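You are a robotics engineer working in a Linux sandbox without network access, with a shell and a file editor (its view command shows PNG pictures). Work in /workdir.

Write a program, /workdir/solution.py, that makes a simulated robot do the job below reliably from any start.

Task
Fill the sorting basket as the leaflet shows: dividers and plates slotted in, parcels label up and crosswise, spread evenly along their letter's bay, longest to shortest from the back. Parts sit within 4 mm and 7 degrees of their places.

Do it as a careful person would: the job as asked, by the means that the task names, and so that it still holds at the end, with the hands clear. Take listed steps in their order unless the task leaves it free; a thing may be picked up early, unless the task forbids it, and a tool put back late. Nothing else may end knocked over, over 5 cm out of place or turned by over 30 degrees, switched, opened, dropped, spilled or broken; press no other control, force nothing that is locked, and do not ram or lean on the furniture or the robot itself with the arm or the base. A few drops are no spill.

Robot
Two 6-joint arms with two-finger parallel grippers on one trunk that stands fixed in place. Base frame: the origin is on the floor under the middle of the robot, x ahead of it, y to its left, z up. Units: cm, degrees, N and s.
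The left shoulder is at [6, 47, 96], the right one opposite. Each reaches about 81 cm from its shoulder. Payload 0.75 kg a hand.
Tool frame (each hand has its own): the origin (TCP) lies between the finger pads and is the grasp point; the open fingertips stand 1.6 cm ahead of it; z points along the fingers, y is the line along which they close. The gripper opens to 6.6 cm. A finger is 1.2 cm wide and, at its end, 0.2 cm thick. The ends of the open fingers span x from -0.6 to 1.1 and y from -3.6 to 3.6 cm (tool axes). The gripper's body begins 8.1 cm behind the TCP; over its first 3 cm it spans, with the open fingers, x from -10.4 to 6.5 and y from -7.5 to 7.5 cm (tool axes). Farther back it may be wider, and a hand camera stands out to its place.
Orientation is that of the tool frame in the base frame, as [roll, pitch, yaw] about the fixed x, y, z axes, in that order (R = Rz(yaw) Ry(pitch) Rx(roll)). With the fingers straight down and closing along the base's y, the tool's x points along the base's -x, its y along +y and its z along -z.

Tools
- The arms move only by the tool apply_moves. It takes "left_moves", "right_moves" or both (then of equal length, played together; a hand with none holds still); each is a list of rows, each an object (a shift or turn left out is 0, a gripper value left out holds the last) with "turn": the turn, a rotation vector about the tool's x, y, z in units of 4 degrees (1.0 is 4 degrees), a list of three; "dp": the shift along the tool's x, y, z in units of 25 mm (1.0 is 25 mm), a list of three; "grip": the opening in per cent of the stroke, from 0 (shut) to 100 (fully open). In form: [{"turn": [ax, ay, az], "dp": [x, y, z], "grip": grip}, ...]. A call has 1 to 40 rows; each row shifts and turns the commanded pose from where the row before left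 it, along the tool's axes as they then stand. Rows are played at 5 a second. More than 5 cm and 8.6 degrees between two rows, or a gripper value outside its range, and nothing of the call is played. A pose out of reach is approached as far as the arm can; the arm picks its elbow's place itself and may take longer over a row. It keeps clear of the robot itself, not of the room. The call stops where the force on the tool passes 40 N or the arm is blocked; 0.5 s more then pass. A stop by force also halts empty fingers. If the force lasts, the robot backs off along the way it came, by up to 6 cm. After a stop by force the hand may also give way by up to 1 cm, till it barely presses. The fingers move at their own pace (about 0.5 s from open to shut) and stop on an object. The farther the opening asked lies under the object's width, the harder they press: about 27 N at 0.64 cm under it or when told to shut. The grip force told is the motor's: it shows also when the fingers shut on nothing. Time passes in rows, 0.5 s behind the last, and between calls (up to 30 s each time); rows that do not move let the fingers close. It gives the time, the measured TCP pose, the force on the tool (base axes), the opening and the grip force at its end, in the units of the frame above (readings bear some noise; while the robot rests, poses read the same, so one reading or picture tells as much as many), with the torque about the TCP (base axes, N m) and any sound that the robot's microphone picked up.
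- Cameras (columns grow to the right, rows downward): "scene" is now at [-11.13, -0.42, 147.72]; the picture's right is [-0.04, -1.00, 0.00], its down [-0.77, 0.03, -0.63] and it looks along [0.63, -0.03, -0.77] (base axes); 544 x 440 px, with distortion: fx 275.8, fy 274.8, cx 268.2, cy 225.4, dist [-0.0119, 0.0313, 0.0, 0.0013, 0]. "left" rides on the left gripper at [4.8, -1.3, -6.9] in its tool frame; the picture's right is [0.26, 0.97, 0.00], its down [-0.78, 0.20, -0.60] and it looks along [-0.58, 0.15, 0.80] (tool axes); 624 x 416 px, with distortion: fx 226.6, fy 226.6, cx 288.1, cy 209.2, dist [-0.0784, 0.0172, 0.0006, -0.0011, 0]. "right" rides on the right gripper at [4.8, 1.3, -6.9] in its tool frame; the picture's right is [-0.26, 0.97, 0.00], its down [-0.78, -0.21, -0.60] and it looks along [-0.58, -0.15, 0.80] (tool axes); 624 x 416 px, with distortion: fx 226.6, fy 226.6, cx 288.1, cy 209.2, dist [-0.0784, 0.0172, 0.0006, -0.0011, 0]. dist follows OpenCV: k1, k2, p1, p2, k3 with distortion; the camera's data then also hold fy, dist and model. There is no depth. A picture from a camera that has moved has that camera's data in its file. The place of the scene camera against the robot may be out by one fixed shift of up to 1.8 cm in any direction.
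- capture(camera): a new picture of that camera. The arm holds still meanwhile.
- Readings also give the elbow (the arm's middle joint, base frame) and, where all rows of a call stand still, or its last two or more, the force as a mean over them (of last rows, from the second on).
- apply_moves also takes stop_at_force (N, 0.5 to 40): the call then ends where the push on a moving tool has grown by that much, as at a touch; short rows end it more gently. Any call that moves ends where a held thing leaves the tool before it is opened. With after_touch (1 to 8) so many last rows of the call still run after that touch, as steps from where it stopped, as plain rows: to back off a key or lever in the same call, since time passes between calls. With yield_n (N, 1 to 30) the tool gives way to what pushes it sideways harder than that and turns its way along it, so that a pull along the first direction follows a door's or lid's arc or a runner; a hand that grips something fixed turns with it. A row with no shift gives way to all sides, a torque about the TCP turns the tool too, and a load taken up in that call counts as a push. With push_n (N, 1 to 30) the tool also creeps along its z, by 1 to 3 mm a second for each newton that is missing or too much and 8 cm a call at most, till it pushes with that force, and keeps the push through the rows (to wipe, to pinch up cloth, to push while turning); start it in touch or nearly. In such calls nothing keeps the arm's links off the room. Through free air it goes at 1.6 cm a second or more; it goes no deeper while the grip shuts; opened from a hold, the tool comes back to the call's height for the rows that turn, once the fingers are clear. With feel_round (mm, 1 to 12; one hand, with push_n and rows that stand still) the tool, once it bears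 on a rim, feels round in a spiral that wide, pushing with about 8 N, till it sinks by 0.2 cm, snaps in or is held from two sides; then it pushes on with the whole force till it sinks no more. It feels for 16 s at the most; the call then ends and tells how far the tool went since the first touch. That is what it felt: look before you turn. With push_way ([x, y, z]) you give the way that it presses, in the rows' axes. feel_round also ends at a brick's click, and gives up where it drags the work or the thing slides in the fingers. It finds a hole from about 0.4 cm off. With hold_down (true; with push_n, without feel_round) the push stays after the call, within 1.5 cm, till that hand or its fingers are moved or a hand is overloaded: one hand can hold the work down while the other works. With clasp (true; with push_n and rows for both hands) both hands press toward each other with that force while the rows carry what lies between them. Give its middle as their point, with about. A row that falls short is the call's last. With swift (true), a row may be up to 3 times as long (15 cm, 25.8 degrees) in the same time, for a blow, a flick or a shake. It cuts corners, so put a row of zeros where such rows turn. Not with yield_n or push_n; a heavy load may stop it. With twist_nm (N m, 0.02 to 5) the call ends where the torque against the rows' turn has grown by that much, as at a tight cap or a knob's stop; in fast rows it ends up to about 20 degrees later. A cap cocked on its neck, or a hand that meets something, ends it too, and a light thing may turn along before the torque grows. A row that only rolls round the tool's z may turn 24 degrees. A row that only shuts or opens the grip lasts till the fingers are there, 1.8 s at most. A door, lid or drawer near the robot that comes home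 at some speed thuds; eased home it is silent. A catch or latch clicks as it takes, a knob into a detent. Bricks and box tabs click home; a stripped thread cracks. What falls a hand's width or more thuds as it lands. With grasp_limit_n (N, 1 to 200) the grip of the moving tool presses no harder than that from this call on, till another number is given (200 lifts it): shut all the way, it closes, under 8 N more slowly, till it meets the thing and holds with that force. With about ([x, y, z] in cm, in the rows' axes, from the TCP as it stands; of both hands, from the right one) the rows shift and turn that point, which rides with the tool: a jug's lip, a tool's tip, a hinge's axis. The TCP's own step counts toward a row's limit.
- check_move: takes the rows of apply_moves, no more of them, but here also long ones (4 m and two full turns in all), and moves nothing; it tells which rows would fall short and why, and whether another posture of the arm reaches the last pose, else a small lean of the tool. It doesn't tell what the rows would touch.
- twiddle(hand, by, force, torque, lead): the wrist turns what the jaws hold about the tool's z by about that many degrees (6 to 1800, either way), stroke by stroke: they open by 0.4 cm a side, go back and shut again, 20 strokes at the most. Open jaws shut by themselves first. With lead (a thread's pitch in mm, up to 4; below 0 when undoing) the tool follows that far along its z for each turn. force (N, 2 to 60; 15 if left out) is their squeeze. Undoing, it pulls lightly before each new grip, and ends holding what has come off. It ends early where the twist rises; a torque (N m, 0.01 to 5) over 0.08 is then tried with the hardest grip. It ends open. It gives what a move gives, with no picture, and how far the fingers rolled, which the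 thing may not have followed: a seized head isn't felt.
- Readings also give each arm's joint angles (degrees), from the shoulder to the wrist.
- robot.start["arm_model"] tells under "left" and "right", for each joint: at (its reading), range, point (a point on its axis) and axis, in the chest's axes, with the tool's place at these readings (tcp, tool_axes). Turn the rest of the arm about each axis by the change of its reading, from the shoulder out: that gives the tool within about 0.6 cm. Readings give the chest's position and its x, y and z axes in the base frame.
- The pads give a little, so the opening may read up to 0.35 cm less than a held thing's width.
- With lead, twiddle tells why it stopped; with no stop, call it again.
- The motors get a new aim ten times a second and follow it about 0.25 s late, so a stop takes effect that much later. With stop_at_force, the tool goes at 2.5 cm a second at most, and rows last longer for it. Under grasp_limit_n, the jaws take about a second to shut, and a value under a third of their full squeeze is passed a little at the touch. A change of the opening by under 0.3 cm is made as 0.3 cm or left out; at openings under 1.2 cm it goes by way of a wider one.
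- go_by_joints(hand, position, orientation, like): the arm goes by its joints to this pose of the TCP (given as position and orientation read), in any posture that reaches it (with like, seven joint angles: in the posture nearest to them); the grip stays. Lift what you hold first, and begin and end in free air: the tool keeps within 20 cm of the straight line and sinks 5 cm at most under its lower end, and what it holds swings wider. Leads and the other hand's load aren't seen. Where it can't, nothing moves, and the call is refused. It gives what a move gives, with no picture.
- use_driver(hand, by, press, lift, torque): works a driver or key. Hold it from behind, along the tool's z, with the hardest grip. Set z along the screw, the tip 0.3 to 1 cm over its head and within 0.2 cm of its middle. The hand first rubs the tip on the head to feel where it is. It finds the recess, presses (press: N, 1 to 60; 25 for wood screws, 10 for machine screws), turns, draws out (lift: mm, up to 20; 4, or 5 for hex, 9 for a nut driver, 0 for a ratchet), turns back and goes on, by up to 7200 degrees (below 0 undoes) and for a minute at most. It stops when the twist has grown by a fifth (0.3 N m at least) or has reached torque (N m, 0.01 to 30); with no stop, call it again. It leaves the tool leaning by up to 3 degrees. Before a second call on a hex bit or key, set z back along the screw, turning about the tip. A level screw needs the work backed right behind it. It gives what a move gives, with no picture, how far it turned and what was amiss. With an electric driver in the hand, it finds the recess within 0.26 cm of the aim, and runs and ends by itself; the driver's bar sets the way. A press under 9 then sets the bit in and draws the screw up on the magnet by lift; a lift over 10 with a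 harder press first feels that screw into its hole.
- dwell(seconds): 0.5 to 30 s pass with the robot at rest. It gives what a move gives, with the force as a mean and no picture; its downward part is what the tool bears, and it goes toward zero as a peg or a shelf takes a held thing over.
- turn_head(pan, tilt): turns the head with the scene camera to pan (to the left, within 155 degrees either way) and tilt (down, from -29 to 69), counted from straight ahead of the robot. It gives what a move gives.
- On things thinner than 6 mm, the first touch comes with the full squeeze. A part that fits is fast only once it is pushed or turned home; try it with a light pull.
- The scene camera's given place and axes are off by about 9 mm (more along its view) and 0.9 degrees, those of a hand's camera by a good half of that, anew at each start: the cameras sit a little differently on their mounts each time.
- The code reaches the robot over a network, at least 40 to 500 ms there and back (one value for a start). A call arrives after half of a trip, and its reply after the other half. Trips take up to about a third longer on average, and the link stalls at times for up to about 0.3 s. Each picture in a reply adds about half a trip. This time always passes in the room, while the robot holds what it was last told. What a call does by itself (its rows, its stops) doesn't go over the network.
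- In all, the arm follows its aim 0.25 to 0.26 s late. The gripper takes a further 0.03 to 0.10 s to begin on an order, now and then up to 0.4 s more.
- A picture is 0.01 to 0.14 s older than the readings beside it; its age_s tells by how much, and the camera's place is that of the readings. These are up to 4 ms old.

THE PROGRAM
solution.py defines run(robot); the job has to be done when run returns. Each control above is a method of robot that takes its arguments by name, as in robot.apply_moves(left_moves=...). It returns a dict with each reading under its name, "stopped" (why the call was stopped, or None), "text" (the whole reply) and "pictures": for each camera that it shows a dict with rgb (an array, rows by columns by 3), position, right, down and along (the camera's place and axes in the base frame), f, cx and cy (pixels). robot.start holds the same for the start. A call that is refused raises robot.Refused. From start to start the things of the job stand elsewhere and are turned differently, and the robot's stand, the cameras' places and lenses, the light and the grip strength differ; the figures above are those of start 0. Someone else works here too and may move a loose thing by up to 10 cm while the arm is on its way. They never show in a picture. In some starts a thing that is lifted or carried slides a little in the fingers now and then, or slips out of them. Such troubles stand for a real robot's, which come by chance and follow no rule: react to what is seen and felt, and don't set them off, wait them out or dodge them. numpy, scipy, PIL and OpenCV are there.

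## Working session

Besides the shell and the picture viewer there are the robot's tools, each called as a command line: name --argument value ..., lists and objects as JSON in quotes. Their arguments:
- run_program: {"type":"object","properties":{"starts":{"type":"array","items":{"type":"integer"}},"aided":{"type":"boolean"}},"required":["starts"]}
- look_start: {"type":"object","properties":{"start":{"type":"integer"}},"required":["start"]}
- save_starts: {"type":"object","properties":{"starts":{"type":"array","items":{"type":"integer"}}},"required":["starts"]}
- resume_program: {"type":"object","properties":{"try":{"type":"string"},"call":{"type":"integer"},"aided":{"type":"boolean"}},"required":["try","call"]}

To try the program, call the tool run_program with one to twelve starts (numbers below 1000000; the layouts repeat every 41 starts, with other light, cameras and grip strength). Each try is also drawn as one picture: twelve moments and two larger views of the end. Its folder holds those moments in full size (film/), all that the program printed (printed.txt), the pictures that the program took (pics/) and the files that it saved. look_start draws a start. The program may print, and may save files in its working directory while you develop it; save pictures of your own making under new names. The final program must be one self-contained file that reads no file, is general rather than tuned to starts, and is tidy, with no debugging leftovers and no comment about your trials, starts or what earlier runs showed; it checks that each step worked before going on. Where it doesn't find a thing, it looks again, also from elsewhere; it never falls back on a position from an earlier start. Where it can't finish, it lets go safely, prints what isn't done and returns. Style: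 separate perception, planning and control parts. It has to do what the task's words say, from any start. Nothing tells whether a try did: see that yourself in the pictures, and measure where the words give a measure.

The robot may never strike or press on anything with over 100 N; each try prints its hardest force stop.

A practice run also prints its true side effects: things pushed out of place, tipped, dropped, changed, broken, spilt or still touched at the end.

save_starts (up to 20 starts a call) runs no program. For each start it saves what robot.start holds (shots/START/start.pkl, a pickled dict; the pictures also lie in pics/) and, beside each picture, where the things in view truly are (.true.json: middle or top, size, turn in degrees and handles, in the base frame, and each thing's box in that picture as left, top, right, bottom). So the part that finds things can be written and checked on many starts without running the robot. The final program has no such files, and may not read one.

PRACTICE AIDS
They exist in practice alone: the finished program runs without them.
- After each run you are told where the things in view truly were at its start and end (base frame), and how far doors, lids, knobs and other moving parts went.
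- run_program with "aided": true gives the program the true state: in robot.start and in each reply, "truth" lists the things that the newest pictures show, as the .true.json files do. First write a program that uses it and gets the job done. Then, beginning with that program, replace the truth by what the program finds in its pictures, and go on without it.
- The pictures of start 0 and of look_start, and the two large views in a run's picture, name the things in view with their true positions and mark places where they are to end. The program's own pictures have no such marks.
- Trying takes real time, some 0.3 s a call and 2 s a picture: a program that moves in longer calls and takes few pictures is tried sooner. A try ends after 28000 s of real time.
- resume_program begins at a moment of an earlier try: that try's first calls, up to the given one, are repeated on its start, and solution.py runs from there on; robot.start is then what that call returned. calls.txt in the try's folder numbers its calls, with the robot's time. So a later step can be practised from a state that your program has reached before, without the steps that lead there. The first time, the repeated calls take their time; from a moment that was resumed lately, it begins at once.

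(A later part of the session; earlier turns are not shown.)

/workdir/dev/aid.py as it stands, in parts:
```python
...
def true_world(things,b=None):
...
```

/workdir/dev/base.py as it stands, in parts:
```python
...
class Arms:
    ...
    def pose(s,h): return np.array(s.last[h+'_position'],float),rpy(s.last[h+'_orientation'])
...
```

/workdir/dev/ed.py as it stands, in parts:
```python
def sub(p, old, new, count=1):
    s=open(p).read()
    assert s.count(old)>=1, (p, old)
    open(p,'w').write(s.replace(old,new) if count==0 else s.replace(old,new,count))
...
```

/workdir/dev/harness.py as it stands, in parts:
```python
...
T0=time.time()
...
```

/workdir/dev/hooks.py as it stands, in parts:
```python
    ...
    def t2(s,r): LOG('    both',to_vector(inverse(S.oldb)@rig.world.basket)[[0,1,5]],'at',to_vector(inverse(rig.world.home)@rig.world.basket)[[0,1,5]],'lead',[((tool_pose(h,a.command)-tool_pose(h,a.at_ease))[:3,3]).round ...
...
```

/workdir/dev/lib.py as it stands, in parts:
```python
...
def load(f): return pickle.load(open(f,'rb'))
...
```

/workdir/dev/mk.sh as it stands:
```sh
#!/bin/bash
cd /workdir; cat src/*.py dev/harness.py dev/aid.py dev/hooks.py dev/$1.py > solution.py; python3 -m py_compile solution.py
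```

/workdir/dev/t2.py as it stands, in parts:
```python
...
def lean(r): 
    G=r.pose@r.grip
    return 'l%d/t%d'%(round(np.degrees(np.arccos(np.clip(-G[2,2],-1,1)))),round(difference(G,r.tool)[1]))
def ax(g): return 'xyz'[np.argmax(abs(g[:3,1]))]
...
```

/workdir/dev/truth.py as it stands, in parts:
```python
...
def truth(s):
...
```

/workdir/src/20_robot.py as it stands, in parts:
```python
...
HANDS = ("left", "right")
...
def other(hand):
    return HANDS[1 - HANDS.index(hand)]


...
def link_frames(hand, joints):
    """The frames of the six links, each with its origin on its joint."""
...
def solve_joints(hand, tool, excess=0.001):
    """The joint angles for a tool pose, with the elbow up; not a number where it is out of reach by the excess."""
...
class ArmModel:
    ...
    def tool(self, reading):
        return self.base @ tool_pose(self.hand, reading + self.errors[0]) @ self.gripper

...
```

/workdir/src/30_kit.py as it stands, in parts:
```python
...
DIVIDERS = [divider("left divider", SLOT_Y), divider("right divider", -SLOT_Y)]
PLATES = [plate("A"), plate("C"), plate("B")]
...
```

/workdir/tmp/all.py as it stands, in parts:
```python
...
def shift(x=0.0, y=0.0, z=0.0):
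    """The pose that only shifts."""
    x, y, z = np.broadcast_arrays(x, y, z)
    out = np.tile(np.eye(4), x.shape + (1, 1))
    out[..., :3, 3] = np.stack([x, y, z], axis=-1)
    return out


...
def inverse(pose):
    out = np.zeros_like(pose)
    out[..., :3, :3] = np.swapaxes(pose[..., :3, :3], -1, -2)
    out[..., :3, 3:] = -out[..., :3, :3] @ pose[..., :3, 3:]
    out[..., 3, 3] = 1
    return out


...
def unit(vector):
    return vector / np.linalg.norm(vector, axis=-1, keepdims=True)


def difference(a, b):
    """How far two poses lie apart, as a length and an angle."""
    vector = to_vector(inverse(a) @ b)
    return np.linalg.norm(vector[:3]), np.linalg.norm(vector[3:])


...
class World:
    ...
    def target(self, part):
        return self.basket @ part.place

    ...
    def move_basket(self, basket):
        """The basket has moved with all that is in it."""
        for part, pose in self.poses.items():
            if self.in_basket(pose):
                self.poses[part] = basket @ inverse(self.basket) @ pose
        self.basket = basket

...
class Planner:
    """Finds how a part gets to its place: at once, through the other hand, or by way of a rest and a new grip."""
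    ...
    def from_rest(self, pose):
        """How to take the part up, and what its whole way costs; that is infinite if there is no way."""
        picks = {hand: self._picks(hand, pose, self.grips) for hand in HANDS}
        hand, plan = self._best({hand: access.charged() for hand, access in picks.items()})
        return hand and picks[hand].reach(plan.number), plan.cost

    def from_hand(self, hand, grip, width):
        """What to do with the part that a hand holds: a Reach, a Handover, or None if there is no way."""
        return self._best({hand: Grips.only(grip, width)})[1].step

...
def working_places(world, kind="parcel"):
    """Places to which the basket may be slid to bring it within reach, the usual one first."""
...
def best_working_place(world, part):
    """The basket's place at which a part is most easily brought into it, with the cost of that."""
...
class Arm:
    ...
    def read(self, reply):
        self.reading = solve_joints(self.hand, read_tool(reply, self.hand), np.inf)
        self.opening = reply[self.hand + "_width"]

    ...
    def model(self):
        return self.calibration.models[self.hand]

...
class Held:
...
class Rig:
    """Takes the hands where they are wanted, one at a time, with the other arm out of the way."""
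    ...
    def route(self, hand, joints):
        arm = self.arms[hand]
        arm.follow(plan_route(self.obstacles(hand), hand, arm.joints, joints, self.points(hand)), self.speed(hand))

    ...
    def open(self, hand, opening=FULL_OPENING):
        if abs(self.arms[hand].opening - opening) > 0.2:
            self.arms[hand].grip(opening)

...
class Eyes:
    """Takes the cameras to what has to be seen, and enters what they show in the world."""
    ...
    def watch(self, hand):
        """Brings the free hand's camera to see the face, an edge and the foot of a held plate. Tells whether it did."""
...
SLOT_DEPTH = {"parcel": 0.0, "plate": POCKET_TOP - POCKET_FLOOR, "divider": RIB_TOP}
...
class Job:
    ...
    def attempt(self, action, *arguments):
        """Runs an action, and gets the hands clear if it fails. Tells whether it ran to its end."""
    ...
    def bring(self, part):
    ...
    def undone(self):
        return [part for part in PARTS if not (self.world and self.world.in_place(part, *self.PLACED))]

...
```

```bash
cd /workdir && cat dev/t2.py dev/harness.py dev/aid.py dev/e10.py; cat src/40_views.py
```

```text
exec(open('/workdir/dev/lib.py').read())
def lean(r): 
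    G=r.pose@r.grip
    return 'l%d/t%d'%(round(np.degrees(np.arccos(np.clip(-G[2,2],-1,1)))),round(difference(G,r.tool)[1]))
def ax(g): return 'xyz'[np.argmax(abs(g[:3,1]))]
def sim(s,kinds,limit):
    T,b=truth(s);w=true_world(T.values(),b);out=[]
    if b[0]>43: w.basket=working_places(w)[0]
    t0=time.time()
    for p in PARTS:
        if p not in w.poses: continue
        if p.kind[:2] not in kinds: w.poses[p]=w.target(p);continue
        txt=p.name.split()[0 if p.kind!='plate' else 1]+':';c0=None
        try:
            for it in range(4):
                r,c=Planner(w,p,w.target(p)).from_rest(w.poses[p])
                if c>30:
                    c2,pl=best_working_place(w,p)
                    if c2<c-5: w.move_basket(pl);txt+=' SLIDE%s'%np.round((pl-w.home)[:2,3]);c0=99
                    r,c=Planner(w,p,w.target(p)).from_rest(w.poses[p])
                if not r: raise Trouble()
                c0=c0 or c;P=Planner(w,p,w.target(p));h,g,wd=r.hand,r.grip,r.width
                txt+=' %.0f %s%s(%s)'%(c,h[0],ax(g),lean(r))
                for k in range(3):
                    st=P.from_hand(h,g,wd)
                    if st is None: raise Trouble()
                    if isinstance(st,Handover): h,g,wd=st.hand,st.grip,st.width;txt+='>>%s%s'%(h[0],ax(g))
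                    else: break
                w.poses[p]=st.pose;done=difference(st.pose,w.target(p))[0]<.01
                txt+='->%s(%s)'%('T' if done else 'R%d,%d'%tuple(st.pose[:2,3]),lean(st))
                if done: break
        except Trouble as e:
            txt+=' FAIL';w.poses[p]=w.target(p);c0=99
        if c0>limit: out.append(txt)
    print(s,b,'%.0fs'%(time.time()-t0),' | '.join(out),flush=True)
if __name__=='__main__':
    for s in map(int,sys.argv[3:]): sim(s,sys.argv[1],float(sys.argv[2]))

# ---- dev harness
import pickle, time, traceback
np.set_printoptions(precision=2,suppress=True,linewidth=220)
T0=time.time()
def LOG(*a):
    with open('log.txt','a') as f: print(*a,file=f)
DOWN=np.diag([-1.,1,-1,1])
class Spy:
    """records every picture with the truth"""
    def __init__(s,robot): s.r=robot;s.start=robot.start;s.n=0;s.truth={};s.note('',robot.start);s.calls=0;s.tag='';s.rig=None;s.t=0
    def note(s,cam,r):
        for t in r.get('truth',[]):
            k=t['name']
            if 'divider' in k:
                old=[q for q in s.truth if 'divider' in q]
                k=min(old,key=lambda q:np.linalg.norm(np.subtract(s.truth[q]['centre'],t['centre']))) if len(old)==2 else 'divider%d'%len(old)
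            s.truth[k]=t
    def __getattr__(s,k):
        f=getattr(s.r,k)
        if k=='Refused': return f
        def g(**a):
            s.calls+=1;r=f(**a);s.t=r.get('time_s',s.t)
            if r.get('stopped'): LOG('  STOP',s.calls,r['stopped'])
            if k=='capture':
                cam=a['camera'];s.note(cam,r);s.last=r;rig=s.rig;d=dict(pic=r['pictures'][cam],cam=cam,truth=r.get('truth'),tag=s.tag,call=s.calls)
                if rig is not None and rig.world is not None:
                    w=rig.world
                    d.update(opening={h:rig.arms[h].opening for h in HANDS},tools={h:rig.arms[h].tool for h in HANDS},errors={h:m.errors for h,m in rig.calibration.models.items()},told_mount={h:m.told_mount for h,m in rig.calibration.models.items()},basket=w.basket,home=w.home,
                        poses={p.name:q for p,q in w.poses.items()},stands=list(w.stands),tints=dict(s.eyes.tints),held={h:v and (v.part.name,v.grip,v.width) for h,v in rig.held.items()})
                pickle.dump(d,open('v%03d.pkl'%s.n,'wb'));s.n+=1
            return r
        return g

# ---- dev: truth helpers
BY_NAME={p.name:p for p in PARTS};BY_NAME.update({'blue letter plate':PLATES[0],'green letter plate':PLATES[2],'yellow letter plate':PLATES[1]})
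def true_pose(t):
    if 'divider' in t['name']: return flat_pose(*t['centre'],wrap(t['yaw']+90,180))
    return flat_pose(*t['centre'],t['yaw'])@turn('x',180 if t.get('tilt',0)>135 else 0)
def true_world(things,b=None):
    things=list(things)
    for t in things:
        if t['name']=='sorting basket': b=t['centre'][:2]
    w=World(flat_pose(*b,BASKET_FLOOR,0))
    D=sorted([t for t in things if 'divider' in t['name']],key=lambda t:-t['centre'][1])
    for p,t in list(zip(DIVIDERS,D))+[(BY_NAME[t['name']],t) for t in things if t['name'] in BY_NAME]:
        w.poses[p]=true_pose(t)
        if p.kind!='parcel': w.stands.append(stand_of(p,w.poses[p]))
    return w
def gauge(home,b): return home@inverse(flat_pose(b[0],b[1],BASKET_FLOOR,0))
def guarded(f):
    def run(robot):
        try: f(robot)
        except Exception: LOG(traceback.format_exc()[-1500:])
    return run
def seed_world(S,w):
    T=S.truth;b=T['sorting basket']['centre'][:2];S.G=gauge(w.home,b);tw=true_world(T.values(),b)
    w.poses={p:S.G@q for p,q in tw.poses.items()};w.stands=[(S.G@q,h) for q,h in tw.stands]
def truth_for(S,part,near):
    c=[t for t in S.truth.values() if (BY_NAME.get(t['name']) is part) or (part.kind=='divider' and 'divider' in t['name'])]
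    if not c: return None
    return min(c,key=lambda t:np.linalg.norm(apply(S.G,[t['centre']])[0]-near[:3,3]))
def truth_error(S,part,pose,fresh=True):
    t=truth_for(S,part,pose)
    if t is None or (fresh and not any(t is x for x in S.last.get('truth',[]))): return 'unseen'
    p=S.G@true_pose(t)
    return 'truth-est %s yaw %.0f tilt %s (est tilt %.0f)'%((p-pose)[:3,3],wrap(yaw_of(p)-yaw_of(pose)),t.get('tilt'),np.degrees(np.arccos(np.clip(pose[2,2],-1,1))))
class TrueEyes:
    def __init__(s,rig,S): s.rig,s.S=rig,S
    def floor(s,v):
        w=s.rig.world;f=sight_floor(v,w.basket,1.5)
        if f is None: return 'no floor'
        B=v.pose@inverse(f.camera);mid=shift(*f.middle);e=to_vector(inverse(w.basket@mid)@B@mid)
        if f.holes>80 and abs(e[:2]).max()<.4: w.move_basket(w.basket@mid@flat_pose(e[0],e[1],0,e[5])@inverse(mid))
        return 'floor %d lead %.0f %s'%(f.holes,f.lead,e)
    def confirm(s,part,hand):
        s.S.tag='confirm '+part.name;v=s.rig.picture(hand);w=s.rig.world
        p=s.S.G@true_pose(truth_for(s.S,part,w.poses[part]))
        if abs(wrap(yaw_of(p)-yaw_of(w.poses[part])))>150: p=p@turn('z',180)
        w.poses[part]=p;return p
    def check_grip(s,hand):
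        h=s.rig.held[hand];s.S.tag='grip '+h.part.name;v=s.rig.picture(hand)
        LOG('  v%d grip'%(s.S.n-1),truth_error(s.S,h.part,v.tool@inverse(h.grip)),s.floor(v))
    def check_offer(s,giver):
        h=s.rig.held[giver];s.S.tag='offer '+h.part.name;v=s.rig.picture(other(giver))
        LOG('  v%d offer'%(s.S.n-1),truth_error(s.S,h.part,s.rig.arms[giver].tool@inverse(h.grip)))
    def result(s,part,hand):
        s.S.tag='result '+part.name;s.rig.open(hand);v=s.rig.picture(hand);f=s.floor(v);w=s.rig.world
        LOG('  v%d RESULT'%(s.S.n-1),truth_error(s.S,part,w.poses[part]),f)
def describe(st):
    if isinstance(st,Handover): return 'handover to %s at %s'%(st.hand,st.pose[:3,3])
    G=st.pose@st.grip
    return '%s axis %s pad %s lean %.0f tip %.0f at %s'%(st.hand,'xyz'[np.argmax(abs(st.grip[:3,1]))],apply(st.grip,[PAD])[0],np.degrees(np.arccos(np.clip(-G[2,2],-1,1))),difference(G,st.tool)[1],st.pose[:3,3])
def experiment(J,S): J.run()
# ======================================================================================================================
# Perception: pictures and outlines
# ======================================================================================================================

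class View:
    """A picture together with the pose of the camera that took it."""

    def __init__(self, picture, hand=None, opening=0.0):
        self.rgb = np.asarray(picture["rgb"])
        self.focal = np.array([picture["f"], picture.get("fy", picture["f"])])
        self.middle = np.array([picture["cx"], picture["cy"]])
        self.lens = np.asarray(picture.get("dist", np.zeros(5)), float)
        axes = Rotation.from_matrix(np.column_stack([picture["right"], picture["down"], picture["along"]]))
        self.told_pose = self.pose = make_pose(axes.as_matrix(), picture["position"])
        self.hand, self.opening = hand, opening
        self.tool = self.joints = None
        self.board_tint = None  # how the board looks to this camera
        self.free = np.ones(self.rgb.shape[:2], np.uint8)

    @property
    def matrix(self):
        return np.array([[self.focal[0], 0, self.middle[0]], [0, self.focal[1], self.middle[1]], [0, 0, 1]])

    def flatten(self, points):
        """Where points of the room fall in an ideal camera of focal length 1."""
        local = apply(inverse(self.pose), points)
        return local[..., :2] / np.maximum(local[..., 2:], 1e-3)

    def project(self, points):
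        x, y = np.moveaxis(np.clip(self.flatten(points), -5, 5), -1, 0)
        k1, k2, p1, p2, k3 = self.lens
        r2 = np.minimum(x * x + y * y, 4.0)
        gain = 1 + r2 * (k1 + r2 * (k2 + r2 * k3))
        bent = np.stack([x * gain + 2 * p1 * x * y + p2 * (r2 + 2 * x * x),
                         y * gain + 2 * p2 * x * y + p1 * (r2 + 2 * y * y)], axis=-1)
        return bent * self.focal + self.middle

    def on_level(self, pixels, z):
        """Where the rays through these pixels meet a level plane."""
        flat = cv2.undistortPointsIter(np.asarray(pixels, float).reshape(-1, 1, 2), self.matrix, self.lens, None, None,
                                       (cv2.TERM_CRITERIA_COUNT, 20, 0))[:, 0]
        rays = np.column_stack([flat, np.ones(len(flat))]) @ self.pose[:3, :3].T
        return self.pose[:3, 3] + rays * ((z - self.pose[2, 3]) / np.minimum(rays[:, 2], -1e-3))[:, None]

    def cover(self, points, margin=0):
        """The pixels that the hull of these points covers."""
        mask = np.zeros(self.free.shape, np.uint8)
        ahead = points[apply(inverse(self.pose), points)[:, 2] > 0.3]
        if len(ahead) > 2:
            hull = cv2.convexHull(np.round(self.project(ahead) * 8).astype(np.int32))
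            cv2.fillConvexPoly(mask, hull, 1, shift=3)
            if margin:
                cv2.polylines(mask, [hull], True, 1, thickness=2 * margin, shift=3)
        return mask

    def mask_fingers(self):
        self.free = self.unmasked().past_fingers(self.tool, self.opening, margin=5).free

    def past_fingers(self, tool, opening, margin):
        """This view without the pixels that the fingers of a tool cover."""
        view = copy.copy(self)
        for finger in np.split(finger_points(opening), 2):
            view.free = view.free & (1 - self.cover(apply(tool, finger), margin))
        return view

    def unmasked(self):
        view = copy.copy(self)
        view.free = np.ones_like(self.free)
        return view

    def down_to(self, level, relief):
        """This view without the pixels whose rays meet something known before they come down to a level."""
        height, width = self.free.shape
        ends = self.on_level(np.column_stack(grid(np.arange(1, height, 3), np.arange(1, width, 3))[::-1]), level)
        shares = np.arange(0.05, 13, 0.35)[:, None, None] / max(self.pose[2, 3] - level, 1.0)
        rays = ends + shares.clip(0, 1) * (self.pose[:3, 3] - ends)
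        clear = (relief.at(rays) < rays[..., 2]).all(axis=0).reshape((height + 1) // 3, -1).astype(np.uint8)
        view = copy.copy(self)
        view.free = self.free & cv2.resize(clear, (width, height), interpolation=cv2.INTER_NEAREST)
        return view


def sample(image, pixels):
    """The values of a one-channel image at these pixels, and 0 outside it."""
    flat = pixels.reshape(-1, 2)
    values = ndimage.map_coordinates(image, (flat[:, 1], flat[:, 0]), order=1, output=np.float32)
    return values.reshape(pixels.shape[:-1])


@functools.lru_cache(maxsize=60)
def smoothed(view, sigma):
    return cv2.GaussianBlur(view.rgb.astype(np.float32), (0, 0), sigma)


def redness(view, sigma=0.8):
    """About 1 on the basket and 0 on everything else."""
    red, green, blue = cv2.split(smoothed(view, sigma))
    return np.clip(((red - green) / (red + green + 8) - 0.12) / 0.16, 0, 1) * (blue < red)


def outline_samples(view, points, count):
    """Points of the room that lie evenly round the outline of a hull, with the outward directions in the picture."""
    flat = view.flatten(points)
    order = cv2.convexHull((flat * 1000).astype(np.float32), returnPoints=False)[:, 0]
    order = np.r_[order, order[0]]
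    along = np.r_[0, np.cumsum(np.linalg.norm(np.diff(flat[order], axis=0), axis=1) + 1e-9)]
    stations = (np.arange(count) + 0.5) / count * along[-1]
    here, ahead = (np.column_stack([np.interp(stations + lead, along, axis) for axis in points[order].T])
                   for lead in (0, along[-1] * 1e-4))
    tangent = unit(view.project(ahead) - view.project(here) + 1e-12)
    return here, np.column_stack([tangent[:, 1], -tangent[:, 0]])


def find_edges(view, evidence, points, reach, count):
    """Looks across a hull's outline for the step in the evidence. Gives points, normals, edge pixels and contrasts."""
    here, normals = outline_samples(view, points, count)
    pixels = view.project(here)
    scale = view.focal[0] / np.linalg.norm(here - view.pose[:3, 3], axis=1)
    offsets = np.maximum(reach * scale, 3.0)[:, None] * np.linspace(-1, 1, 25)
    lines = pixels[:, None] + offsets[..., None] * normals[:, None]
    seen = sample(view.free, lines) > 0.99
    values = np.where(seen, sample(evidence, lines) - 0.5, 0)
    step = np.argmax(np.cumsum(values, axis=1) - 0.002 * abs(np.arange(25) - 12), axis=1).clip(0, 23)
    rows, inside = np.arange(count), np.arange(25) <= step[:, None]
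    before, after = values[rows, step], values[rows, step + 1]
    share = np.clip(before / np.maximum(before - after, 1e-6), 0, 1)
    found = offsets[rows, step] + share * (offsets[:, 1] - offsets[:, 0])
    contrast = np.minimum((values * inside).sum(1) / (step + 1), -(values * ~inside).sum(1) / (24 - step)) * 2
    visible = seen[:, 8:17].all(axis=1)
    contrast = np.where(seen[rows, step] & seen[rows, step + 1] & (step > 0) & (step < 23), contrast.clip(0, 1), 0)
    return here[visible], normals[visible], (pixels + found[:, None] * normals)[visible], contrast[visible]


@dataclass
class Fit:
    pose: np.ndarray
    score: float  # 1 for a perfect match
    seen: float  # the share that is visible


def refine(misfit, pose, doubt, frame, stages):
    """Moves a pose until its misfit is least, stage by stage. Gives the pose and the last gaps and weights.

    The doubt tells how far it may plausibly shift along and turn about the axes of the frame. For a stack of poses the
    misfit gives the gaps of each, in units beyond which a gap is an outlier, and the weights of the gaps.
    """
    centre = make_pose(frame[:3, :3], pose[:3, 3])
    doubt, change = np.asarray(doubt, float), np.zeros(6)
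    nudge = np.diag(np.minimum(1.0, np.repeat([0.02, 0.3], 3) / doubt))

    def moved(vector):
        return centre @ from_vector(vector * doubt) @ inverse(centre) @ pose

    for stage in stages:
        gaps, weights = misfit(np.array([moved(change + vector) for vector in (np.zeros(6), *nudge)]), stage)
        slope, step = (gaps[0] - gaps[1:]).T / np.diag(nudge), np.zeros(6)
        for _ in range(4):
            robust = weights / (1 + (gaps[0] - slope @ step) ** 2)
            step = np.linalg.solve((slope.T * robust) @ slope + np.eye(6), (slope.T * robust) @ gaps[0] - change)
        change = change + step
    return moved(change), gaps[0] - slope @ step, weights


def fit_outline(views, evidences, shape, pose, doubt, reaches=(1.0, 0.6, 0.4, 0.3, 0.3), frame=np.eye(4), count=60,
                lowest=0.0):
    """Moves a convex shape until its outline, from the lowest level up, lies on the evidence's edges in all views."""
    def misfit(poses, reach):
        gaps, weights = [], []
        for view, evidence in zip(views, evidences):
            found = find_edges(view, evidence, apply(poses[0], shape), reach, count)
            here, normals, edges, contrast = (each[found[0][:, 2] > lowest] for each in found)
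            size = np.linalg.norm(here - view.pose[:3, 3], axis=1) / view.focal[0]
            gap = ((edges - view.project(apply(poses @ inverse(poses[0]), here))) * normals).sum(axis=-1) * size
            gaps.append(gap / (0.4 * reach))
            weights.append(contrast * (0.2 * reach) ** 2 / (0.12 ** 2 + size ** 2))
        return np.hstack(gaps), np.concatenate(weights)

    pose, gaps, weights = refine(misfit, pose, doubt, frame, reaches)
    whole = sum((outline_samples(view, apply(pose, shape), count)[0][:, 2] > lowest).sum() for view in views)
    on_edge = (weights > 0) * np.exp(-(gaps * 0.4 * reaches[-1] / 0.2) ** 2)
    return Fit(pose, on_edge.mean() if len(gaps) else 0.0, len(gaps) / max(whole, 1))
```

```bash
cd /workdir && cat dev/fake.py | head -60; sed -n 1,247p src/42_basket.py | grep -n "class Calibration" -A75
```

```text
# dry run with an ideal robot (catches crashes)
exec(open('/workdir/dev/lib.py').read())
exec(open("/workdir/dev/harness.py").read())
st=load('shots/0/start.pkl');T,b=truth(0)
class Fake:
    start=st
    def __init__(s): s.T={h:read_tool(st,h) for h in HANDS};s.w={h:6.6 for h in HANDS}
    def apply_moves(s,**k):
        r={'stopped':None}
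        for h in HANDS:
            for row in k.get(h+'_moves',[]):
                s.T[h]=s.T[h]@from_vector(np.r_[np.array(row.get('dp',[0,0,0]))*2.5,np.array(row.get('turn',[0,0,0]))*4]);s.w[h]=row.get('grip',s.w[h]/.066)*.066
            r.update({h+'_position':s.T[h][:3,3],h+'_orientation':Rotation.from_matrix(s.T[h][:3,:3]).as_euler('xyz',degrees=True),h+'_width':s.w[h],h+'_wrist_force':[0,0,0]})
        return r
    def capture(s,camera):
        p=dict(st['pictures'][camera])
        if camera!='scene':
            C=s.T[camera]@inverse(read_tool(st,camera))@View(p).pose;p.update(right=C[:3,0],down=C[:3,1],along=C[:3,2],position=C[:3,3])
        return {'pictures':{camera:p}}
LOG=print
if __name__=='__main__':
    rig=Rig(Fake());rig.take_in=lambda v,d:(print(v.hand,v.joints,v.pose[:3,3]) or True);t=time.time();rig.calibrate();print(time.time()-t)
    rig.slide_basket(shift(-13)@rig.world.basket)
164:class Calibration:
165-    """The models of both arms, fitted to sightings of the basket's floor and of their own fingers."""
166-
167-    def __init__(self, start):
168-        self.models = {hand: ArmModel(hand, inverse(read_tool(start, hand)) @ View(start["pictures"][hand]).pose)
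169-                       for hand in HANDS}
170-        self.sightings, self.baskets, self.fingers = [], [], {}
171-
172-    def _reading(self, view):
173-        return solve_joints(view.hand, view.told_pose @ inverse(self.models[view.hand].told_mount), np.inf)
174-
175-    def correct(self, view):
176-        """Gives a hand camera's view its true pose."""
177-        model, reading = self.models[view.hand], self._reading(view)
178-        view.joints, view.tool = model.joints(reading), model.tool(reading)
179-        view.pose = view.tool @ model.mount
180-        view.mask_fingers()
181-        return view
182-
183-    def new_basket_place(self, guess):
184-        """The sightings that follow show the basket at another place."""
185-        self.baskets.append(np.r_[guess[:2, 3], yaw_of(guess)])
186-
187-    def add(self, sighting):
188-        """Refits with one more sighting. Gives the basket's pose, or None if the sighting does not fit the rest."""
189-        self.sightings.append((sighting, len(self.baskets) - 1))
190-        basket = self._fit()
191-        if basket is None:
192-            self.sightings.pop()
193-        return basket
194-
195-    def add_fingers(self, hand):
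196-        """Refits with the fingers as the pictures of the floor show them. Gives the basket's pose, or None."""
197-        self.fingers[hand] = sight_fingers([self.correct(s.view) for s, _ in self.sightings if s.view.hand == hand])
198-        basket = self._fit()
199-        if basket is None:
200-            del self.fingers[hand]
201-        return basket
202-
203-    def _finger_misfit(self, model):
204-        view, points, normals, edges = self.fingers[model.hand]
205-        gaps = ((edges - view.project(apply(view.pose @ inverse(model.mount), points))) * normals).sum(axis=1) / 1.5
206-        return gaps / np.sqrt(1 + abs(gaps))
207-
208-    def _floor_misfit(self, hand):
209-        """A function that tells how badly a model of this arm and the basket's poses explain its sightings."""
210-        mine = [(s, place) for s, place in self.sightings if s.view.hand == hand]
211-        if not mine:
212-            return lambda model, baskets: []
213-        sightings, places = zip(*mine)
214-        readings = np.array([self._reading(s.view) for s in sightings])
215-        middles = shift(*np.array([s.middle for s in sightings]).T)
216-        seen = inverse(np.array([s.camera for s in sightings])) @ middles
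217-        tilt_doubt = np.array([[0.1 + 30 / s.holes] for s in sightings])
218-
219-        def misfit(model, baskets):
220-            off = inverse(baskets[list(places)] @ middles) @ model.tool(readings) @ model.mount @ seen
221-            return np.hstack([off[:, :3, 3] / 0.06, np.degrees(off[:, [2, 0, 1], [1, 2, 0]]) / tilt_doubt]).ravel()
222-
223-        return misfit
224-
225-    def _fit(self):
226-        start = np.concatenate([(self.models[hand].errors / ArmModel.DOUBT).ravel() for hand in HANDS] + self.baskets)
227-        floor_misfit = {hand: self._floor_misfit(hand) for hand in HANDS}
228-
229-        def unpack(values):
230-            errors, places = values[:48].reshape(2, 4, 6) * ArmModel.DOUBT, values[48:].reshape(-1, 3)
231-            return ({hand: ArmModel(hand, self.models[hand].told_mount, mine) for hand, mine in zip(HANDS, errors)},
232-                    flat_pose(places[:, 0], places[:, 1], BASKET_FLOOR, places[:, 2]))
233-
234-        def misfit(values):
235-            models, baskets = unpack(values)
236-            return np.concatenate([values[:48], (values[48:] - start[48:]) / 20]
237-                                  + [floor_misfit[hand](models[hand], baskets) for hand in HANDS]
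238-                                  + [self._finger_misfit(models[hand]) for hand in self.fingers])
239-
```

```bash
cd /workdir && cat > tmp/wt.py <<'E'
exec(open('/workdir/dev/t2.py').read().split("if __name__")[0])
st=load('shots/0/start.pkl')
class R:
    start=st
def place(rig,h,tool,op):
    rig.arms[h].reading=solve_joints(h,tool);rig.arms[h].opening=op
def test(s):
    T,b=truth(s);w=true_world(T.values(),b);out=[]
    if b[0]>43: w.basket=working_places(w)[0]
    for p in DIVIDERS: w.poses[p]=w.target(p)
    for p in PLATES:
        for it in range(3):
            r,c=Planner(w,p,w.target(p)).from_rest(w.poses[p])
            if c>30:
                c2,pl=best_working_place(w,p)
                if c2<c-5: w.move_basket(pl)
                r,c=Planner(w,p,w.target(p)).from_rest(w.poses[p])
            P=Planner(w,p,w.target(p));h,g,wd=r.hand,r.grip,r.width;txt=p.letter+' %s%s'%(h[0],ax(g))
            for k in range(3):
                stp=P.from_hand(h,g,wd)
                if isinstance(stp,Handover): h,g,wd=stp.hand,stp.grip,stp.width;txt+='>%s%s'%(h[0],ax(g))
                else: break
            del w.poses[p]
            rig=Rig(R());rig.world=w;eyes=Eyes(rig);o=other(h)
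            place(rig,h,shift(z=SLOT_DEPTH['plate']+.8)@stp.tool,wd);rig.arms[o].reading=rig.PARKING[o].copy();rig.held[h]=Held(p,g,wd,None)
            def follow(route,speed): rig.arms[o].reading=route[-1]
            rig.arms[o].follow=follow;rig.arms[o].grip=lambda *a:None
            ok=eyes.watch(h)
            if ok:
                cam=rig.arms[o].tool@rig.arms[o].model.mount;pose=rig.arms[h].tool@inverse(g);d=pose[:3,3]-cam[:3,3]
                # arms' least distance
                def sk(hh):
                    F=link_frames(hh,rig.arms[hh].reading);P_=np.array([F[1][:3,3],F[2][:3,3],F[4][:3,3],(F[5]@shift(z=12))[:3,3]]);return np.vstack([np.linspace(a,b_,12) for a,b_ in zip(P_,P_[1:])])
                dm=np.linalg.norm(sk(h)[:,None]-sk(o),axis=-1).min()
                txt+=' (%s) d%.0f %s arms%.0f'%(lean(stp),np.linalg.norm(d),unit(d),dm)
            else: txt+=' NOWATCH'
            out.append(txt);w.poses[p]=stp.pose
            if difference(stp.pose,w.target(p))[0]<.01: break
    print(s,b,(w.basket-w.home)[:2,3],' | '.join(out),flush=True)
for s in map(int,sys.argv[1:]): test(s)
E
(python3 tmp/wt.py 20 12 21 31 1 11 8 2 15 > tmp/a.txt 2>&1 & python3 tmp/wt.py 35 26 14 9 7 22 0 10 4 > tmp/b.txt 2>&1; wait); cat tmp/a.txt tmp/b.txt
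```

```text
20 [ 41.2 -14. ] [0. 0.] A ry (l50/t0) d19 [ 0.72 -0.42 -0.55] arms21 | C ry (l0/t0) d19 [ 0.42 -0.72 -0.55] arms19 | B ry (l30/t0) d19 [ 0.42 -0.72 -0.55] arms22
12 [41.2 -9. ] [0. 0.] A ry (l60/t0) d19 [ 0.72 -0.42 -0.55] arms23 | C ry (l10/t0) d19 [ 0.42 -0.72 -0.55] arms20 | B ry (l40/t0) d19 [ 0.42 -0.72 -0.55] arms24
21 [41.2 -4. ] [0. 0.] A ry>ly (l40/t0) d19 [ 0.42  0.72 -0.55] arms24 | C ry (l20/t0) d19 [ 0.42 -0.72 -0.55] arms22 | B ry (l40/t0) d19 [ 0.72 -0.42 -0.55] arms21
31 [41.2  1. ] [0. 0.] A ry>ly (l60/t0) d19 [ 0.42  0.72 -0.55] arms26 | C ry (l40/t0) d19 [ 0.42 -0.72 -0.55] arms24 | B ry>ly (l50/t0) d19 [ 0.72  0.42 -0.55] arms22
1 [46.2 -9. ] [-6.2  2. ] A ry (l60/t0) d19 [ 0.72 -0.42 -0.55] arms23 | C ry (l10/t0) d19 [ 0.72 -0.42 -0.55] arms18 | B ry (l40/t0) d19 [ 0.42 -0.72 -0.55] arms24
11 [46.2 -4. ] [-6.2  1. ] A ry>ly (l40/t0) d19 [ 0.42  0.72 -0.55] arms24 | C ry (l20/t0) d19 [ 0.42 -0.72 -0.55] arms22 | B ry (l40/t0) d19 [ 0.72 -0.42 -0.55] arms20
8 [46.2  1. ] [-6.2 -2. ] A ry>ly (l60/t0) d19 [ 0.42  0.72 -0.55] arms26 | C ry (l30/t0) d19 [ 0.42 -0.72 -0.55] arms21 | B ry (l50/t0) d19 [ 0.72 -0.42 -0.55] arms22
2 [46.2  6. ] [-6.2 -2. ] A ry>ly (l60/t0) d19 [ 0.42  0.72 -0.55] arms26 | C ry (l40/t0) d19 [ 0.42 -0.72 -0.55] arms23 | B ry>ly (l40/t0) d19 [ 0.42  0.72 -0.55] arms25
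15 [ 51.2 -14. ] [-11.2   2. ] A ry (l50/t0) d19 [ 0.72 -0.42 -0.55] arms21 | C ry (l0/t0) d19 [ 0.42 -0.72 -0.55] arms19 | B ry (l30/t0) d19 [ 0.42 -0.72 -0.55] arms22
35 [51.2 -9. ] [-11.2   2. ] A ry (l60/t0) d19 [ 0.72 -0.42 -0.55] arms23 | C ry (l10/t0) d19 [ 0.72 -0.42 -0.55] arms18 | B ry (l40/t0) d19 [ 0.42 -0.72 -0.55] arms24
26 [51.2 -4. ] [-11.2   1. ] A ry>ly (l40/t0) d19 [ 0.42  0.72 -0.55] arms24 | C ry (l20/t0) d19 [ 0.42 -0.72 -0.55] arms22 | B rx (l40/t0) d19 [ 0.42 -0.72 -0.55] arms17
14 [51.2  1. ] [-11.2  -2. ] A ry>ly (l40/t0) d19 [ 0.42  0.72 -0.55] arms24 | C ry (l30/t0) d19 [ 0.42 -0.72 -0.55] arms21 | B ry (l50/t0) d19 [ 0.72 -0.42 -0.55] arms22
9 [51.2  6. ] [-11.2  -2. ] A ry>ly (l60/t0) d19 [ 0.42  0.72 -0.55] arms26 | C ry (l40/t0) d19 [ 0.42 -0.72 -0.55] arms22 | B ry>ly (l40/t0) d19 [ 0.42  0.72 -0.55] arms25
7 [56.2 -9. ] [-13.   2.] A ry>ly (l60/t0) d19 [ 0.72  0.42 -0.55] arms23 | C ry (l30/t0) d19 [ 0.42 -0.72 -0.55] arms23 | B rx (l40/t0) d19 [ 0.42 -0.72 -0.55] arms17
22 [56.2 -4. ] [-13.   1.] A ry>ly (l60/t0) d19 [ 0.42  0.72 -0.55] arms26 | C rx (l20/t0) d19 [ 0.42 -0.72 -0.55] arms18 | B rx (l50/t0) d19 [ 0.42 -0.72 -0.55] arms17
0 [56.2  1. ] [-17.  -4.] A ry>ly (l40/t0) d19 [ 0.42  0.72 -0.55] arms24 | C ry (l40/t0) d19 [ 0.42 -0.72 -0.55] arms24 | B rx (l40/t0) d19 [ 0.42 -0.72 -0.55] arms17
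10 [56.2  6. ] [-17.  -4.] A ry>ly (l40/t0) d19 [ 0.42  0.72 -0.55] arms25 | C rx (l30/t0) d19 [ 0.42 -0.72 -0.55] arms17 | B rx (l60/t0) d19 [ 0.42 -0.72 -0.55] arms17
4 [61.2  1. ] [-17.  -2.] A rx (l30/t0) d19 [ 0.42 -0.72 -0.55] arms17 | A ry>ly (l50/t0) d19 [ 0.42  0.72 -0.55] arms26 | C rx (l40/t0) d19 [ 0.42 -0.72 -0.55] arms17 | B rx (l60/t0) d19 [ 0.42 -0.72 -0.55] arms17
```

```bash
cd /workdir && python3 - <<'E'
exec(open('dev/ed.py').read())
sub('dev/harness.py',"            s.calls+=1;r=f(**a)","            if time.time()-T0>LIMIT[0]: LIMIT[0]=1e9;raise TimeoutError('dev limit')\n            s.calls+=1;r=f(**a)")
sub('dev/harness.py',"T0=time.time()\n","T0=time.time();LIMIT=[4200]\n")
E
cat > dev/e11.py <<'E'
def experiment(J,S):
    LIMIT[0]=2400
    J.attempt(J.prepare)
    for step in (DIVIDERS,PLATES):
        J.attempt(J.bring_basket_near)
        for p in step: J.bring(p)
    J.attempt(J.rig.park,*HANDS)
    print('undone',[p.name for p in J.undone() if p.kind!='parcel'])
E
cat dev/ed.py; dev/mk.sh e11 && echo ok
```

```text
def sub(p, old, new, count=1):
    s=open(p).read()
    assert s.count(old)>=1, (p, old)
    open(p,'w').write(s.replace(old,new) if count==0 else s.replace(old,new,count))
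def between(p,a,b,new):
    s=open(p).read();i=s.index(a);j=s.index(b,i) if b else len(s)
    open(p,'w').write(s[:i]+new+s[j:])
ok
```

run_program --starts '[10,15,26,4,0,22]' --aided true

```text
start 10: the program ran to its end; ended at 1890 s after 1076 calls; force stops 1, the hardest at 42 N; side effects: none; picture: runs/019_start10/film.png
truly, at the start (base frame, cm): basket divider middle [55.0, -30.0, 79.7], turned -90.0 degrees; basket divider middle [55.0, -35.2, 79.7], turned -90.0 degrees; blue letter plate middle [60.0, -21.5, 78.5], turned -90.0 degrees; green letter plate middle [69.0, -21.5, 78.5], turned -90.0 degrees; yellow letter plate middle [64.5, -21.5, 78.5], turned -90.0 degrees; thick parcel middle [57.3, 43.8, 77.8], turned -103.0 degrees; flat parcel middle [50.5, -22.0, 76.7], turned -98.0 degrees; roll parcel middle [41.5, 32.5, 77.0], turned -78.0 degrees; tiny parcel middle [67.2, 33.7, 76.7], turned -101.0 degrees; long parcel middle [41.5, 43.5, 77.3], turned -95.0 degrees; short parcel middle [60.9, 33.4, 77.1], turned 68.0 degrees; slim parcel middle [50.2, 44.5, 76.8], turned -104.0 degrees; wide parcel middle [41.5, -22.0, 77.1], turned -83.0 degrees; square parcel middle [50.3, 33.5, 77.4], turned -94.0 degrees; stubby parcel middle [68.2, 44.0, 77.2], turned -75.0 degrees; sorting basket middle [56.2, 6.0, 82.2], turned -90.0 degrees
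truly, at the end (base frame, cm): basket divider middle [40.1, -3.6, 80.1], turned -89.0 degrees; basket divider middle [39.9, 7.6, 80.1], turned -89.0 degrees; blue letter plate middle [54.6, 13.6, 89.8], turned -89.0 degrees; green letter plate middle [48.6, 2.4, 76.4], turned -90.0 degrees; yellow letter plate middle [55.1, -8.8, 89.8], turned -89.0 degrees; thick parcel middle [57.3, 43.8, 77.8], turned -104.0 degrees; flat parcel middle [50.5, -22.0, 76.7], turned -98.0 degrees; roll parcel middle [41.5, 32.5, 77.0], turned -78.0 degrees; tiny parcel middle [67.2, 33.7, 76.7], turned -101.0 degrees; long parcel middle [41.5, 43.5, 77.3], turned -95.0 degrees; short parcel middle [60.9, 33.4, 77.1], turned 68.0 degrees; slim parcel middle [50.2, 44.5, 76.8], turned -104.0 degrees; wide parcel middle [41.5, -22.0, 77.1], turned -83.0 degrees; square parcel middle [50.3, 33.5, 77.4], turned -94.0 degrees; stubby parcel middle [68.2, 44.0, 77.2], turned -75.0 degrees
truly, parts that move: right drawer of the table slides from 0 (shut) to 310 (open) mm: 0 at the start, 0 to 0 on the way, 0 at the end; left drawer of the table slides from 0 (shut) to 310 (open) mm: 0 at the start, 0 to 0 on the way, 0 at the end
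trouble: a move was stopped: stopped in row 8 (right hand): the force on the tool passed its limit at 42 N (the readings are from after the stop); the commanded pose is now the measured one
trouble: the plate B does not go in
trouble: something is in the way of the right arm
trouble: the plate B does not go in
no way to bring the plate B to its place
undone ['plate B']

start 15: the program ran to its end; ended at 462 s after 257 calls; force stops 0; side effects: none; picture: runs/019_start15/film.png
truly, at the start (base frame, cm): basket divider middle [50.0, -50.0, 79.7], turned -90.0 degrees; basket divider middle [50.0, -55.2, 79.7], turned -90.0 degrees; blue letter plate middle [55.0, -41.5, 78.5], turned -90.0 degrees; green letter plate middle [64.0, -41.5, 78.5], turned -90.0 degrees; yellow letter plate middle [59.5, -41.5, 78.5], turned -90.0 degrees; thick parcel middle [54.0, 23.5, 77.8], turned -84.0 degrees; flat parcel middle [45.5, -42.0, 76.7], turned -98.0 degrees; roll parcel middle [36.5, 12.5, 77.0], turned -78.0 degrees; tiny parcel middle [63.0, 12.0, 76.7], turned -100.0 degrees; long parcel middle [36.5, 23.5, 77.3], turned -95.0 degrees; short parcel middle [54.2, 12.8, 77.1], turned -86.0 degrees; slim parcel middle [44.7, 21.5, 76.8], turned -81.0 degrees; wide parcel middle [36.5, -42.0, 77.1], turned -83.0 degrees; square parcel middle [45.3, 13.5, 77.4], turned -94.0 degrees; stubby parcel middle [63.2, 24.0, 77.2], turned -75.0 degrees
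truly, at the end (base frame, cm): basket divider middle [40.2, -6.4, 80.1], turned -90.0 degrees; basket divider middle [39.8, -17.6, 80.1], turned -90.0 degrees; blue letter plate middle [55.2, -0.8, 89.8], turned -90.0 degrees; green letter plate middle [55.1, -12.0, 89.8], turned -91.0 degrees; yellow letter plate middle [55.1, -23.2, 89.8], turned -90.0 degrees; thick parcel middle [54.0, 23.5, 77.8], turned -84.0 degrees; flat parcel middle [45.5, -42.0, 76.7], turned -98.0 degrees; roll parcel middle [36.5, 12.5, 77.0], turned -78.0 degrees; tiny parcel middle [63.0, 12.0, 76.7], turned -100.0 degrees; long parcel middle [36.5, 23.5, 77.3], turned -95.0 degrees; short parcel middle [54.2, 12.8, 77.1], turned -86.0 degrees; slim parcel middle [44.7, 21.5, 76.8], turned -81.0 degrees; wide parcel middle [36.5, -42.0, 77.1], turned -83.0 degrees; square parcel middle [45.3, 13.5, 77.4], turned -94.0 degrees; stubby parcel middle [63.2, 24.0, 77.2], turned -75.0 degrees; sorting basket middle [40.0, -12.0, 82.2], turned -90.0 degrees
truly, parts that move: right drawer of the table slides from 0 (shut) to 310 (open) mm: 0 at the start, 0 to 0 on the way, 0 at the end; left drawer of the table slides from 0 (shut) to 310 (open) mm: 0 at the start, 0 to 0 on the way, 0 at the end
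undone []

start 26: the program ran to its end; ended at 1193 s after 738 calls; force stops 0; side effects: none; picture: runs/019_start26/film.png
truly, at the start (base frame, cm): basket divider middle [50.0, -40.0, 79.7], turned -90.0 degrees; basket divider middle [50.0, -45.2, 79.7], turned -90.0 degrees; blue letter plate middle [55.0, -31.5, 78.5], turned -90.0 degrees; green letter plate middle [64.0, -31.5, 78.5], turned -90.0 degrees; yellow letter plate middle [59.5, -31.5, 78.5], turned -90.0 degrees; thick parcel middle [54.9, 30.7, 77.8], turned 4.0 degrees; flat parcel middle [45.5, -32.0, 76.7], turned -98.0 degrees; roll parcel middle [36.5, 22.5, 77.0], turned -78.0 degrees; tiny parcel middle [60.7, 21.3, 76.7], turned -35.0 degrees; long parcel middle [36.5, 33.5, 77.3], turned -95.0 degrees; short parcel middle [44.3, 36.9, 77.1], turned -161.0 degrees; slim parcel middle [45.6, 30.3, 76.8], turned -11.0 degrees; wide parcel middle [36.5, -32.0, 77.1], turned -83.0 degrees; square parcel middle [45.3, 23.5, 77.4], turned -94.0 degrees; stubby parcel middle [54.8, 41.1, 76.9], turned 103.0 degrees; sorting basket middle [51.2, -4.0, 82.2], turned -90.0 degrees
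truly, at the end (base frame, cm): basket divider middle [41.7, 2.4, 80.1], turned -90.0 degrees; basket divider middle [41.9, -8.8, 80.1], turned -90.0 degrees; blue letter plate middle [57.1, 7.9, 89.8], turned -90.0 degrees; green letter plate middle [32.5, -46.3, 76.0], turned 90.0 degrees; yellow letter plate middle [56.9, -14.5, 89.8], turned -90.0 degrees; thick parcel middle [54.9, 30.7, 77.8], turned 4.0 degrees; flat parcel middle [45.5, -32.0, 76.7], turned -98.0 degrees; roll parcel middle [36.5, 22.5, 77.0], turned -78.0 degrees; tiny parcel middle [60.7, 21.3, 76.7], turned -35.0 degrees; long parcel middle [36.5, 33.5, 77.3], turned -95.0 degrees; short parcel middle [44.3, 36.9, 77.1], turned -161.0 degrees; slim parcel middle [45.6, 30.3, 76.8], turned -11.0 degrees; wide parcel middle [36.5, -32.0, 77.1], turned -83.0 degrees; square parcel middle [45.3, 23.5, 77.4], turned -94.0 degrees; stubby parcel middle [54.8, 41.2, 76.9], turned 101.0 degrees
truly, parts that move: right drawer of the table slides from 0 (shut) to 310 (open) mm: 0 at the start, 0 to 0 on the way, 0 at the end; left drawer of the table slides from 0 (shut) to 310 (open) mm: 0 at the start, 0 to 0 on the way, 0 at the end
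trouble: the plate B does not go in
trouble: the plate B has turned in the fingers
trouble: the plate B has turned in the fingers
trouble: the plate B does not go in
trouble: the plate B has turned in the fingers
trouble: no place to set the plate B down
trouble: no place to set the plate B down
trouble: no place to set the plate B down
undone ['plate B']

start 4: the program ran to its end; ended at 84 s after 28 calls; force stops 0; side effects: none; picture: runs/019_start4/film.png
truly, at the start (base frame, cm): basket divider middle [60.0, -35.0, 79.7], turned -90.0 degrees; basket divider middle [60.0, -40.2, 79.7], turned -90.0 degrees; blue letter plate middle [65.0, -26.5, 78.5], turned -90.0 degrees; green letter plate middle [74.0, -26.5, 78.5], turned -90.0 degrees; yellow letter plate middle [69.5, -26.5, 78.5], turned -90.0 degrees; thick parcel middle [65.8, 39.9, 77.8], turned -116.0 degrees; flat parcel middle [55.5, -27.0, 76.7], turned -98.0 degrees; roll parcel middle [46.5, 27.5, 77.0], turned -78.0 degrees; long parcel middle [46.5, 38.5, 77.3], turned -95.0 degrees; short parcel middle [62.6, 27.2, 77.1], turned -74.0 degrees; slim parcel middle [56.6, 42.9, 76.8], turned 18.0 degrees; wide parcel middle [46.5, -27.0, 77.1], turned -83.0 degrees; square parcel middle [55.3, 28.5, 77.4], turned -94.0 degrees; stubby parcel middle [74.0, 36.9, 77.2], turned -111.0 degrees; sorting basket middle [61.2, 1.0, 82.2], turned -90.0 degrees; parcel kit board middle [60.0, 1.0, 76.9], turned -90.0 degrees
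truly, at the end (base frame, cm): basket divider middle [60.0, -35.0, 79.7], turned -90.0 degrees; basket divider middle [60.0, -40.2, 79.7], turned -90.0 degrees; blue letter plate middle [65.0, -26.5, 78.5], turned -90.0 degrees; green letter plate middle [74.0, -26.5, 78.5], turned -90.0 degrees; yellow letter plate middle [69.5, -26.5, 78.5], turned -90.0 degrees; thick parcel middle [65.8, 39.9, 77.8], turned -116.0 degrees; flat parcel middle [55.5, -27.0, 76.7], turned -98.0 degrees; roll parcel middle [46.5, 27.5, 77.0], turned -78.0 degrees; tiny parcel middle [73.0, 27.0, 76.7], turned -100.0 degrees; long parcel middle [46.5, 38.5, 77.3], turned -95.0 degrees; short parcel middle [62.6, 27.2, 77.1], turned -74.0 degrees; slim parcel middle [56.6, 42.9, 76.8], turned 18.0 degrees; wide parcel middle [46.5, -27.0, 77.1], turned -83.0 degrees; square parcel middle [55.3, 28.5, 77.4], turned -94.0 degrees; stubby parcel middle [74.0, 36.9, 77.2], turned -111.0 degrees; sorting basket middle [61.2, 1.0, 82.2], turned -90.0 degrees
trouble: something is in the way of the right arm

start 0: the program ran to its end; ended at 670 s after 375 calls; force stops 0; side effects: none; picture: runs/019_start0/film.png
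truly, at the start (base frame, cm): basket divider middle [55.0, -35.0, 79.7], turned -90.0 degrees; basket divider middle [55.0, -40.2, 79.7], turned -90.0 degrees; blue letter plate middle [60.0, -26.5, 78.5], turned -90.0 degrees; green letter plate middle [69.0, -26.5, 78.5], turned -90.0 degrees; yellow letter plate middle [64.5, -26.5, 78.5], turned -90.0 degrees; thick parcel middle [62.4, 43.0, 77.8], turned 108.0 degrees; flat parcel middle [50.5, -27.0, 76.7], turned -98.0 degrees; roll parcel middle [41.5, 27.5, 77.0], turned -78.0 degrees; tiny parcel middle [66.4, 29.2, 76.7], turned -94.0 degrees; long parcel middle [41.5, 38.5, 77.3], turned -95.0 degrees; short parcel middle [59.2, 27.8, 77.1], turned -86.0 degrees; slim parcel middle [52.4, 36.7, 76.8], turned -155.0 degrees; wide parcel middle [41.5, -27.0, 77.1], turned -83.0 degrees; square parcel middle [50.3, 28.5, 77.4], turned -94.0 degrees; stubby parcel middle [70.7, 39.5, 77.2], turned 0.0 degrees; sorting basket middle [56.2, 1.0, 82.2], turned -90.0 degrees
truly, at the end (base frame, cm): basket divider middle [41.4, 2.5, 80.1], turned -90.0 degrees; basket divider middle [41.4, -8.7, 80.1], turned -90.0 degrees; blue letter plate middle [56.6, 8.1, 89.8], turned -90.0 degrees; green letter plate middle [56.6, -3.2, 89.8], turned -91.0 degrees; yellow letter plate middle [56.6, -14.3, 89.8], turned -90.0 degrees; thick parcel middle [62.4, 43.0, 77.8], turned 108.0 degrees; flat parcel middle [50.5, -27.0, 76.7], turned -98.0 degrees; roll parcel middle [41.5, 27.5, 77.0], turned -78.0 degrees; tiny parcel middle [66.4, 29.2, 76.7], turned -94.0 degrees; long parcel middle [41.5, 38.5, 77.3], turned -95.0 degrees; short parcel middle [59.2, 27.8, 77.1], turned -86.0 degrees; slim parcel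 middle [52.4, 36.7, 76.8], turned -155.0 degrees; wide parcel middle [41.5, -27.0, 77.1], turned -83.0 degrees; square parcel middle [50.3, 28.5, 77.4], turned -94.0 degrees; stubby parcel middle [70.7, 39.5, 77.2], turned 0.0 degrees
truly, parts that move: right drawer of the table slides from 0 (shut) to 310 (open) mm: 0 at the start, 0 to 0 on the way, 0 at the end; left drawer of the table slides from 0 (shut) to 310 (open) mm: 0 at the start, 0 to 0 on the way, 0 at the end
undone []

start 22: the program ran to its end; ended at 552 s after 290 calls; force stops 0; side effects: none; picture: runs/019_start22/film.png
truly, at the start (base frame, cm): basket divider middle [55.0, -40.0, 79.7], turned -90.0 degrees; basket divider middle [55.0, -45.2, 79.7], turned -90.0 degrees; blue letter plate middle [60.0, -31.5, 78.5], turned -90.0 degrees; green letter plate middle [69.0, -31.5, 78.5], turned -90.0 degrees; yellow letter plate middle [64.5, -31.5, 78.5], turned -90.0 degrees; thick parcel middle [59.0, 33.5, 77.8], turned -84.0 degrees; flat parcel middle [50.5, -32.0, 76.7], turned -98.0 degrees; roll parcel middle [41.5, 22.5, 77.0], turned -78.0 degrees; tiny parcel middle [68.0, 22.0, 76.7], turned -100.0 degrees; long parcel middle [41.5, 33.5, 77.3], turned -95.0 degrees; short parcel middle [59.2, 22.8, 77.1], turned -86.0 degrees; slim parcel middle [50.4, 33.0, 76.8], turned 25.0 degrees; wide parcel middle [41.5, -32.0, 77.1], turned -83.0 degrees; square parcel middle [50.3, 23.5, 77.4], turned -94.0 degrees; stubby parcel middle [68.0, 32.5, 77.2], turned 4.0 degrees
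truly, at the end (base frame, cm): basket divider middle [43.9, 2.7, 80.1], turned -90.0 degrees; basket divider middle [43.8, -8.5, 80.1], turned -91.0 degrees; blue letter plate middle [58.8, 8.1, 89.8], turned -91.0 degrees; green letter plate middle [58.7, -3.0, 89.8], turned -91.0 degrees; yellow letter plate middle [58.5, -14.3, 89.8], turned -91.0 degrees; thick parcel middle [59.0, 33.5, 77.8], turned -84.0 degrees; flat parcel middle [50.5, -32.0, 76.7], turned -98.0 degrees; roll parcel middle [41.5, 22.5, 77.0], turned -78.0 degrees; tiny parcel middle [68.0, 22.0, 76.7], turned -100.0 degrees; long parcel middle [41.5, 33.5, 77.3], turned -95.0 degrees; short parcel middle [59.2, 22.8, 77.1], turned -86.0 degrees; slim parcel middle [50.4, 33.0, 76.8], turned 25.0 degrees; wide parcel middle [41.5, -32.0, 77.1], turned -83.0 degrees; square parcel middle [50.3, 23.5, 77.4], turned -94.0 degrees; stubby parcel middle [68.0, 32.5, 77.2], turned 4.0 degrees
truly, parts that move: right drawer of the table slides from 0 (shut) to 310 (open) mm: 0 at the start, 0 to 0 on the way, 0 at the end; left drawer of the table slides from 0 (shut) to 310 (open) mm: 0 at the start, 0 to 0 on the way, 0 at the end
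undone []
```

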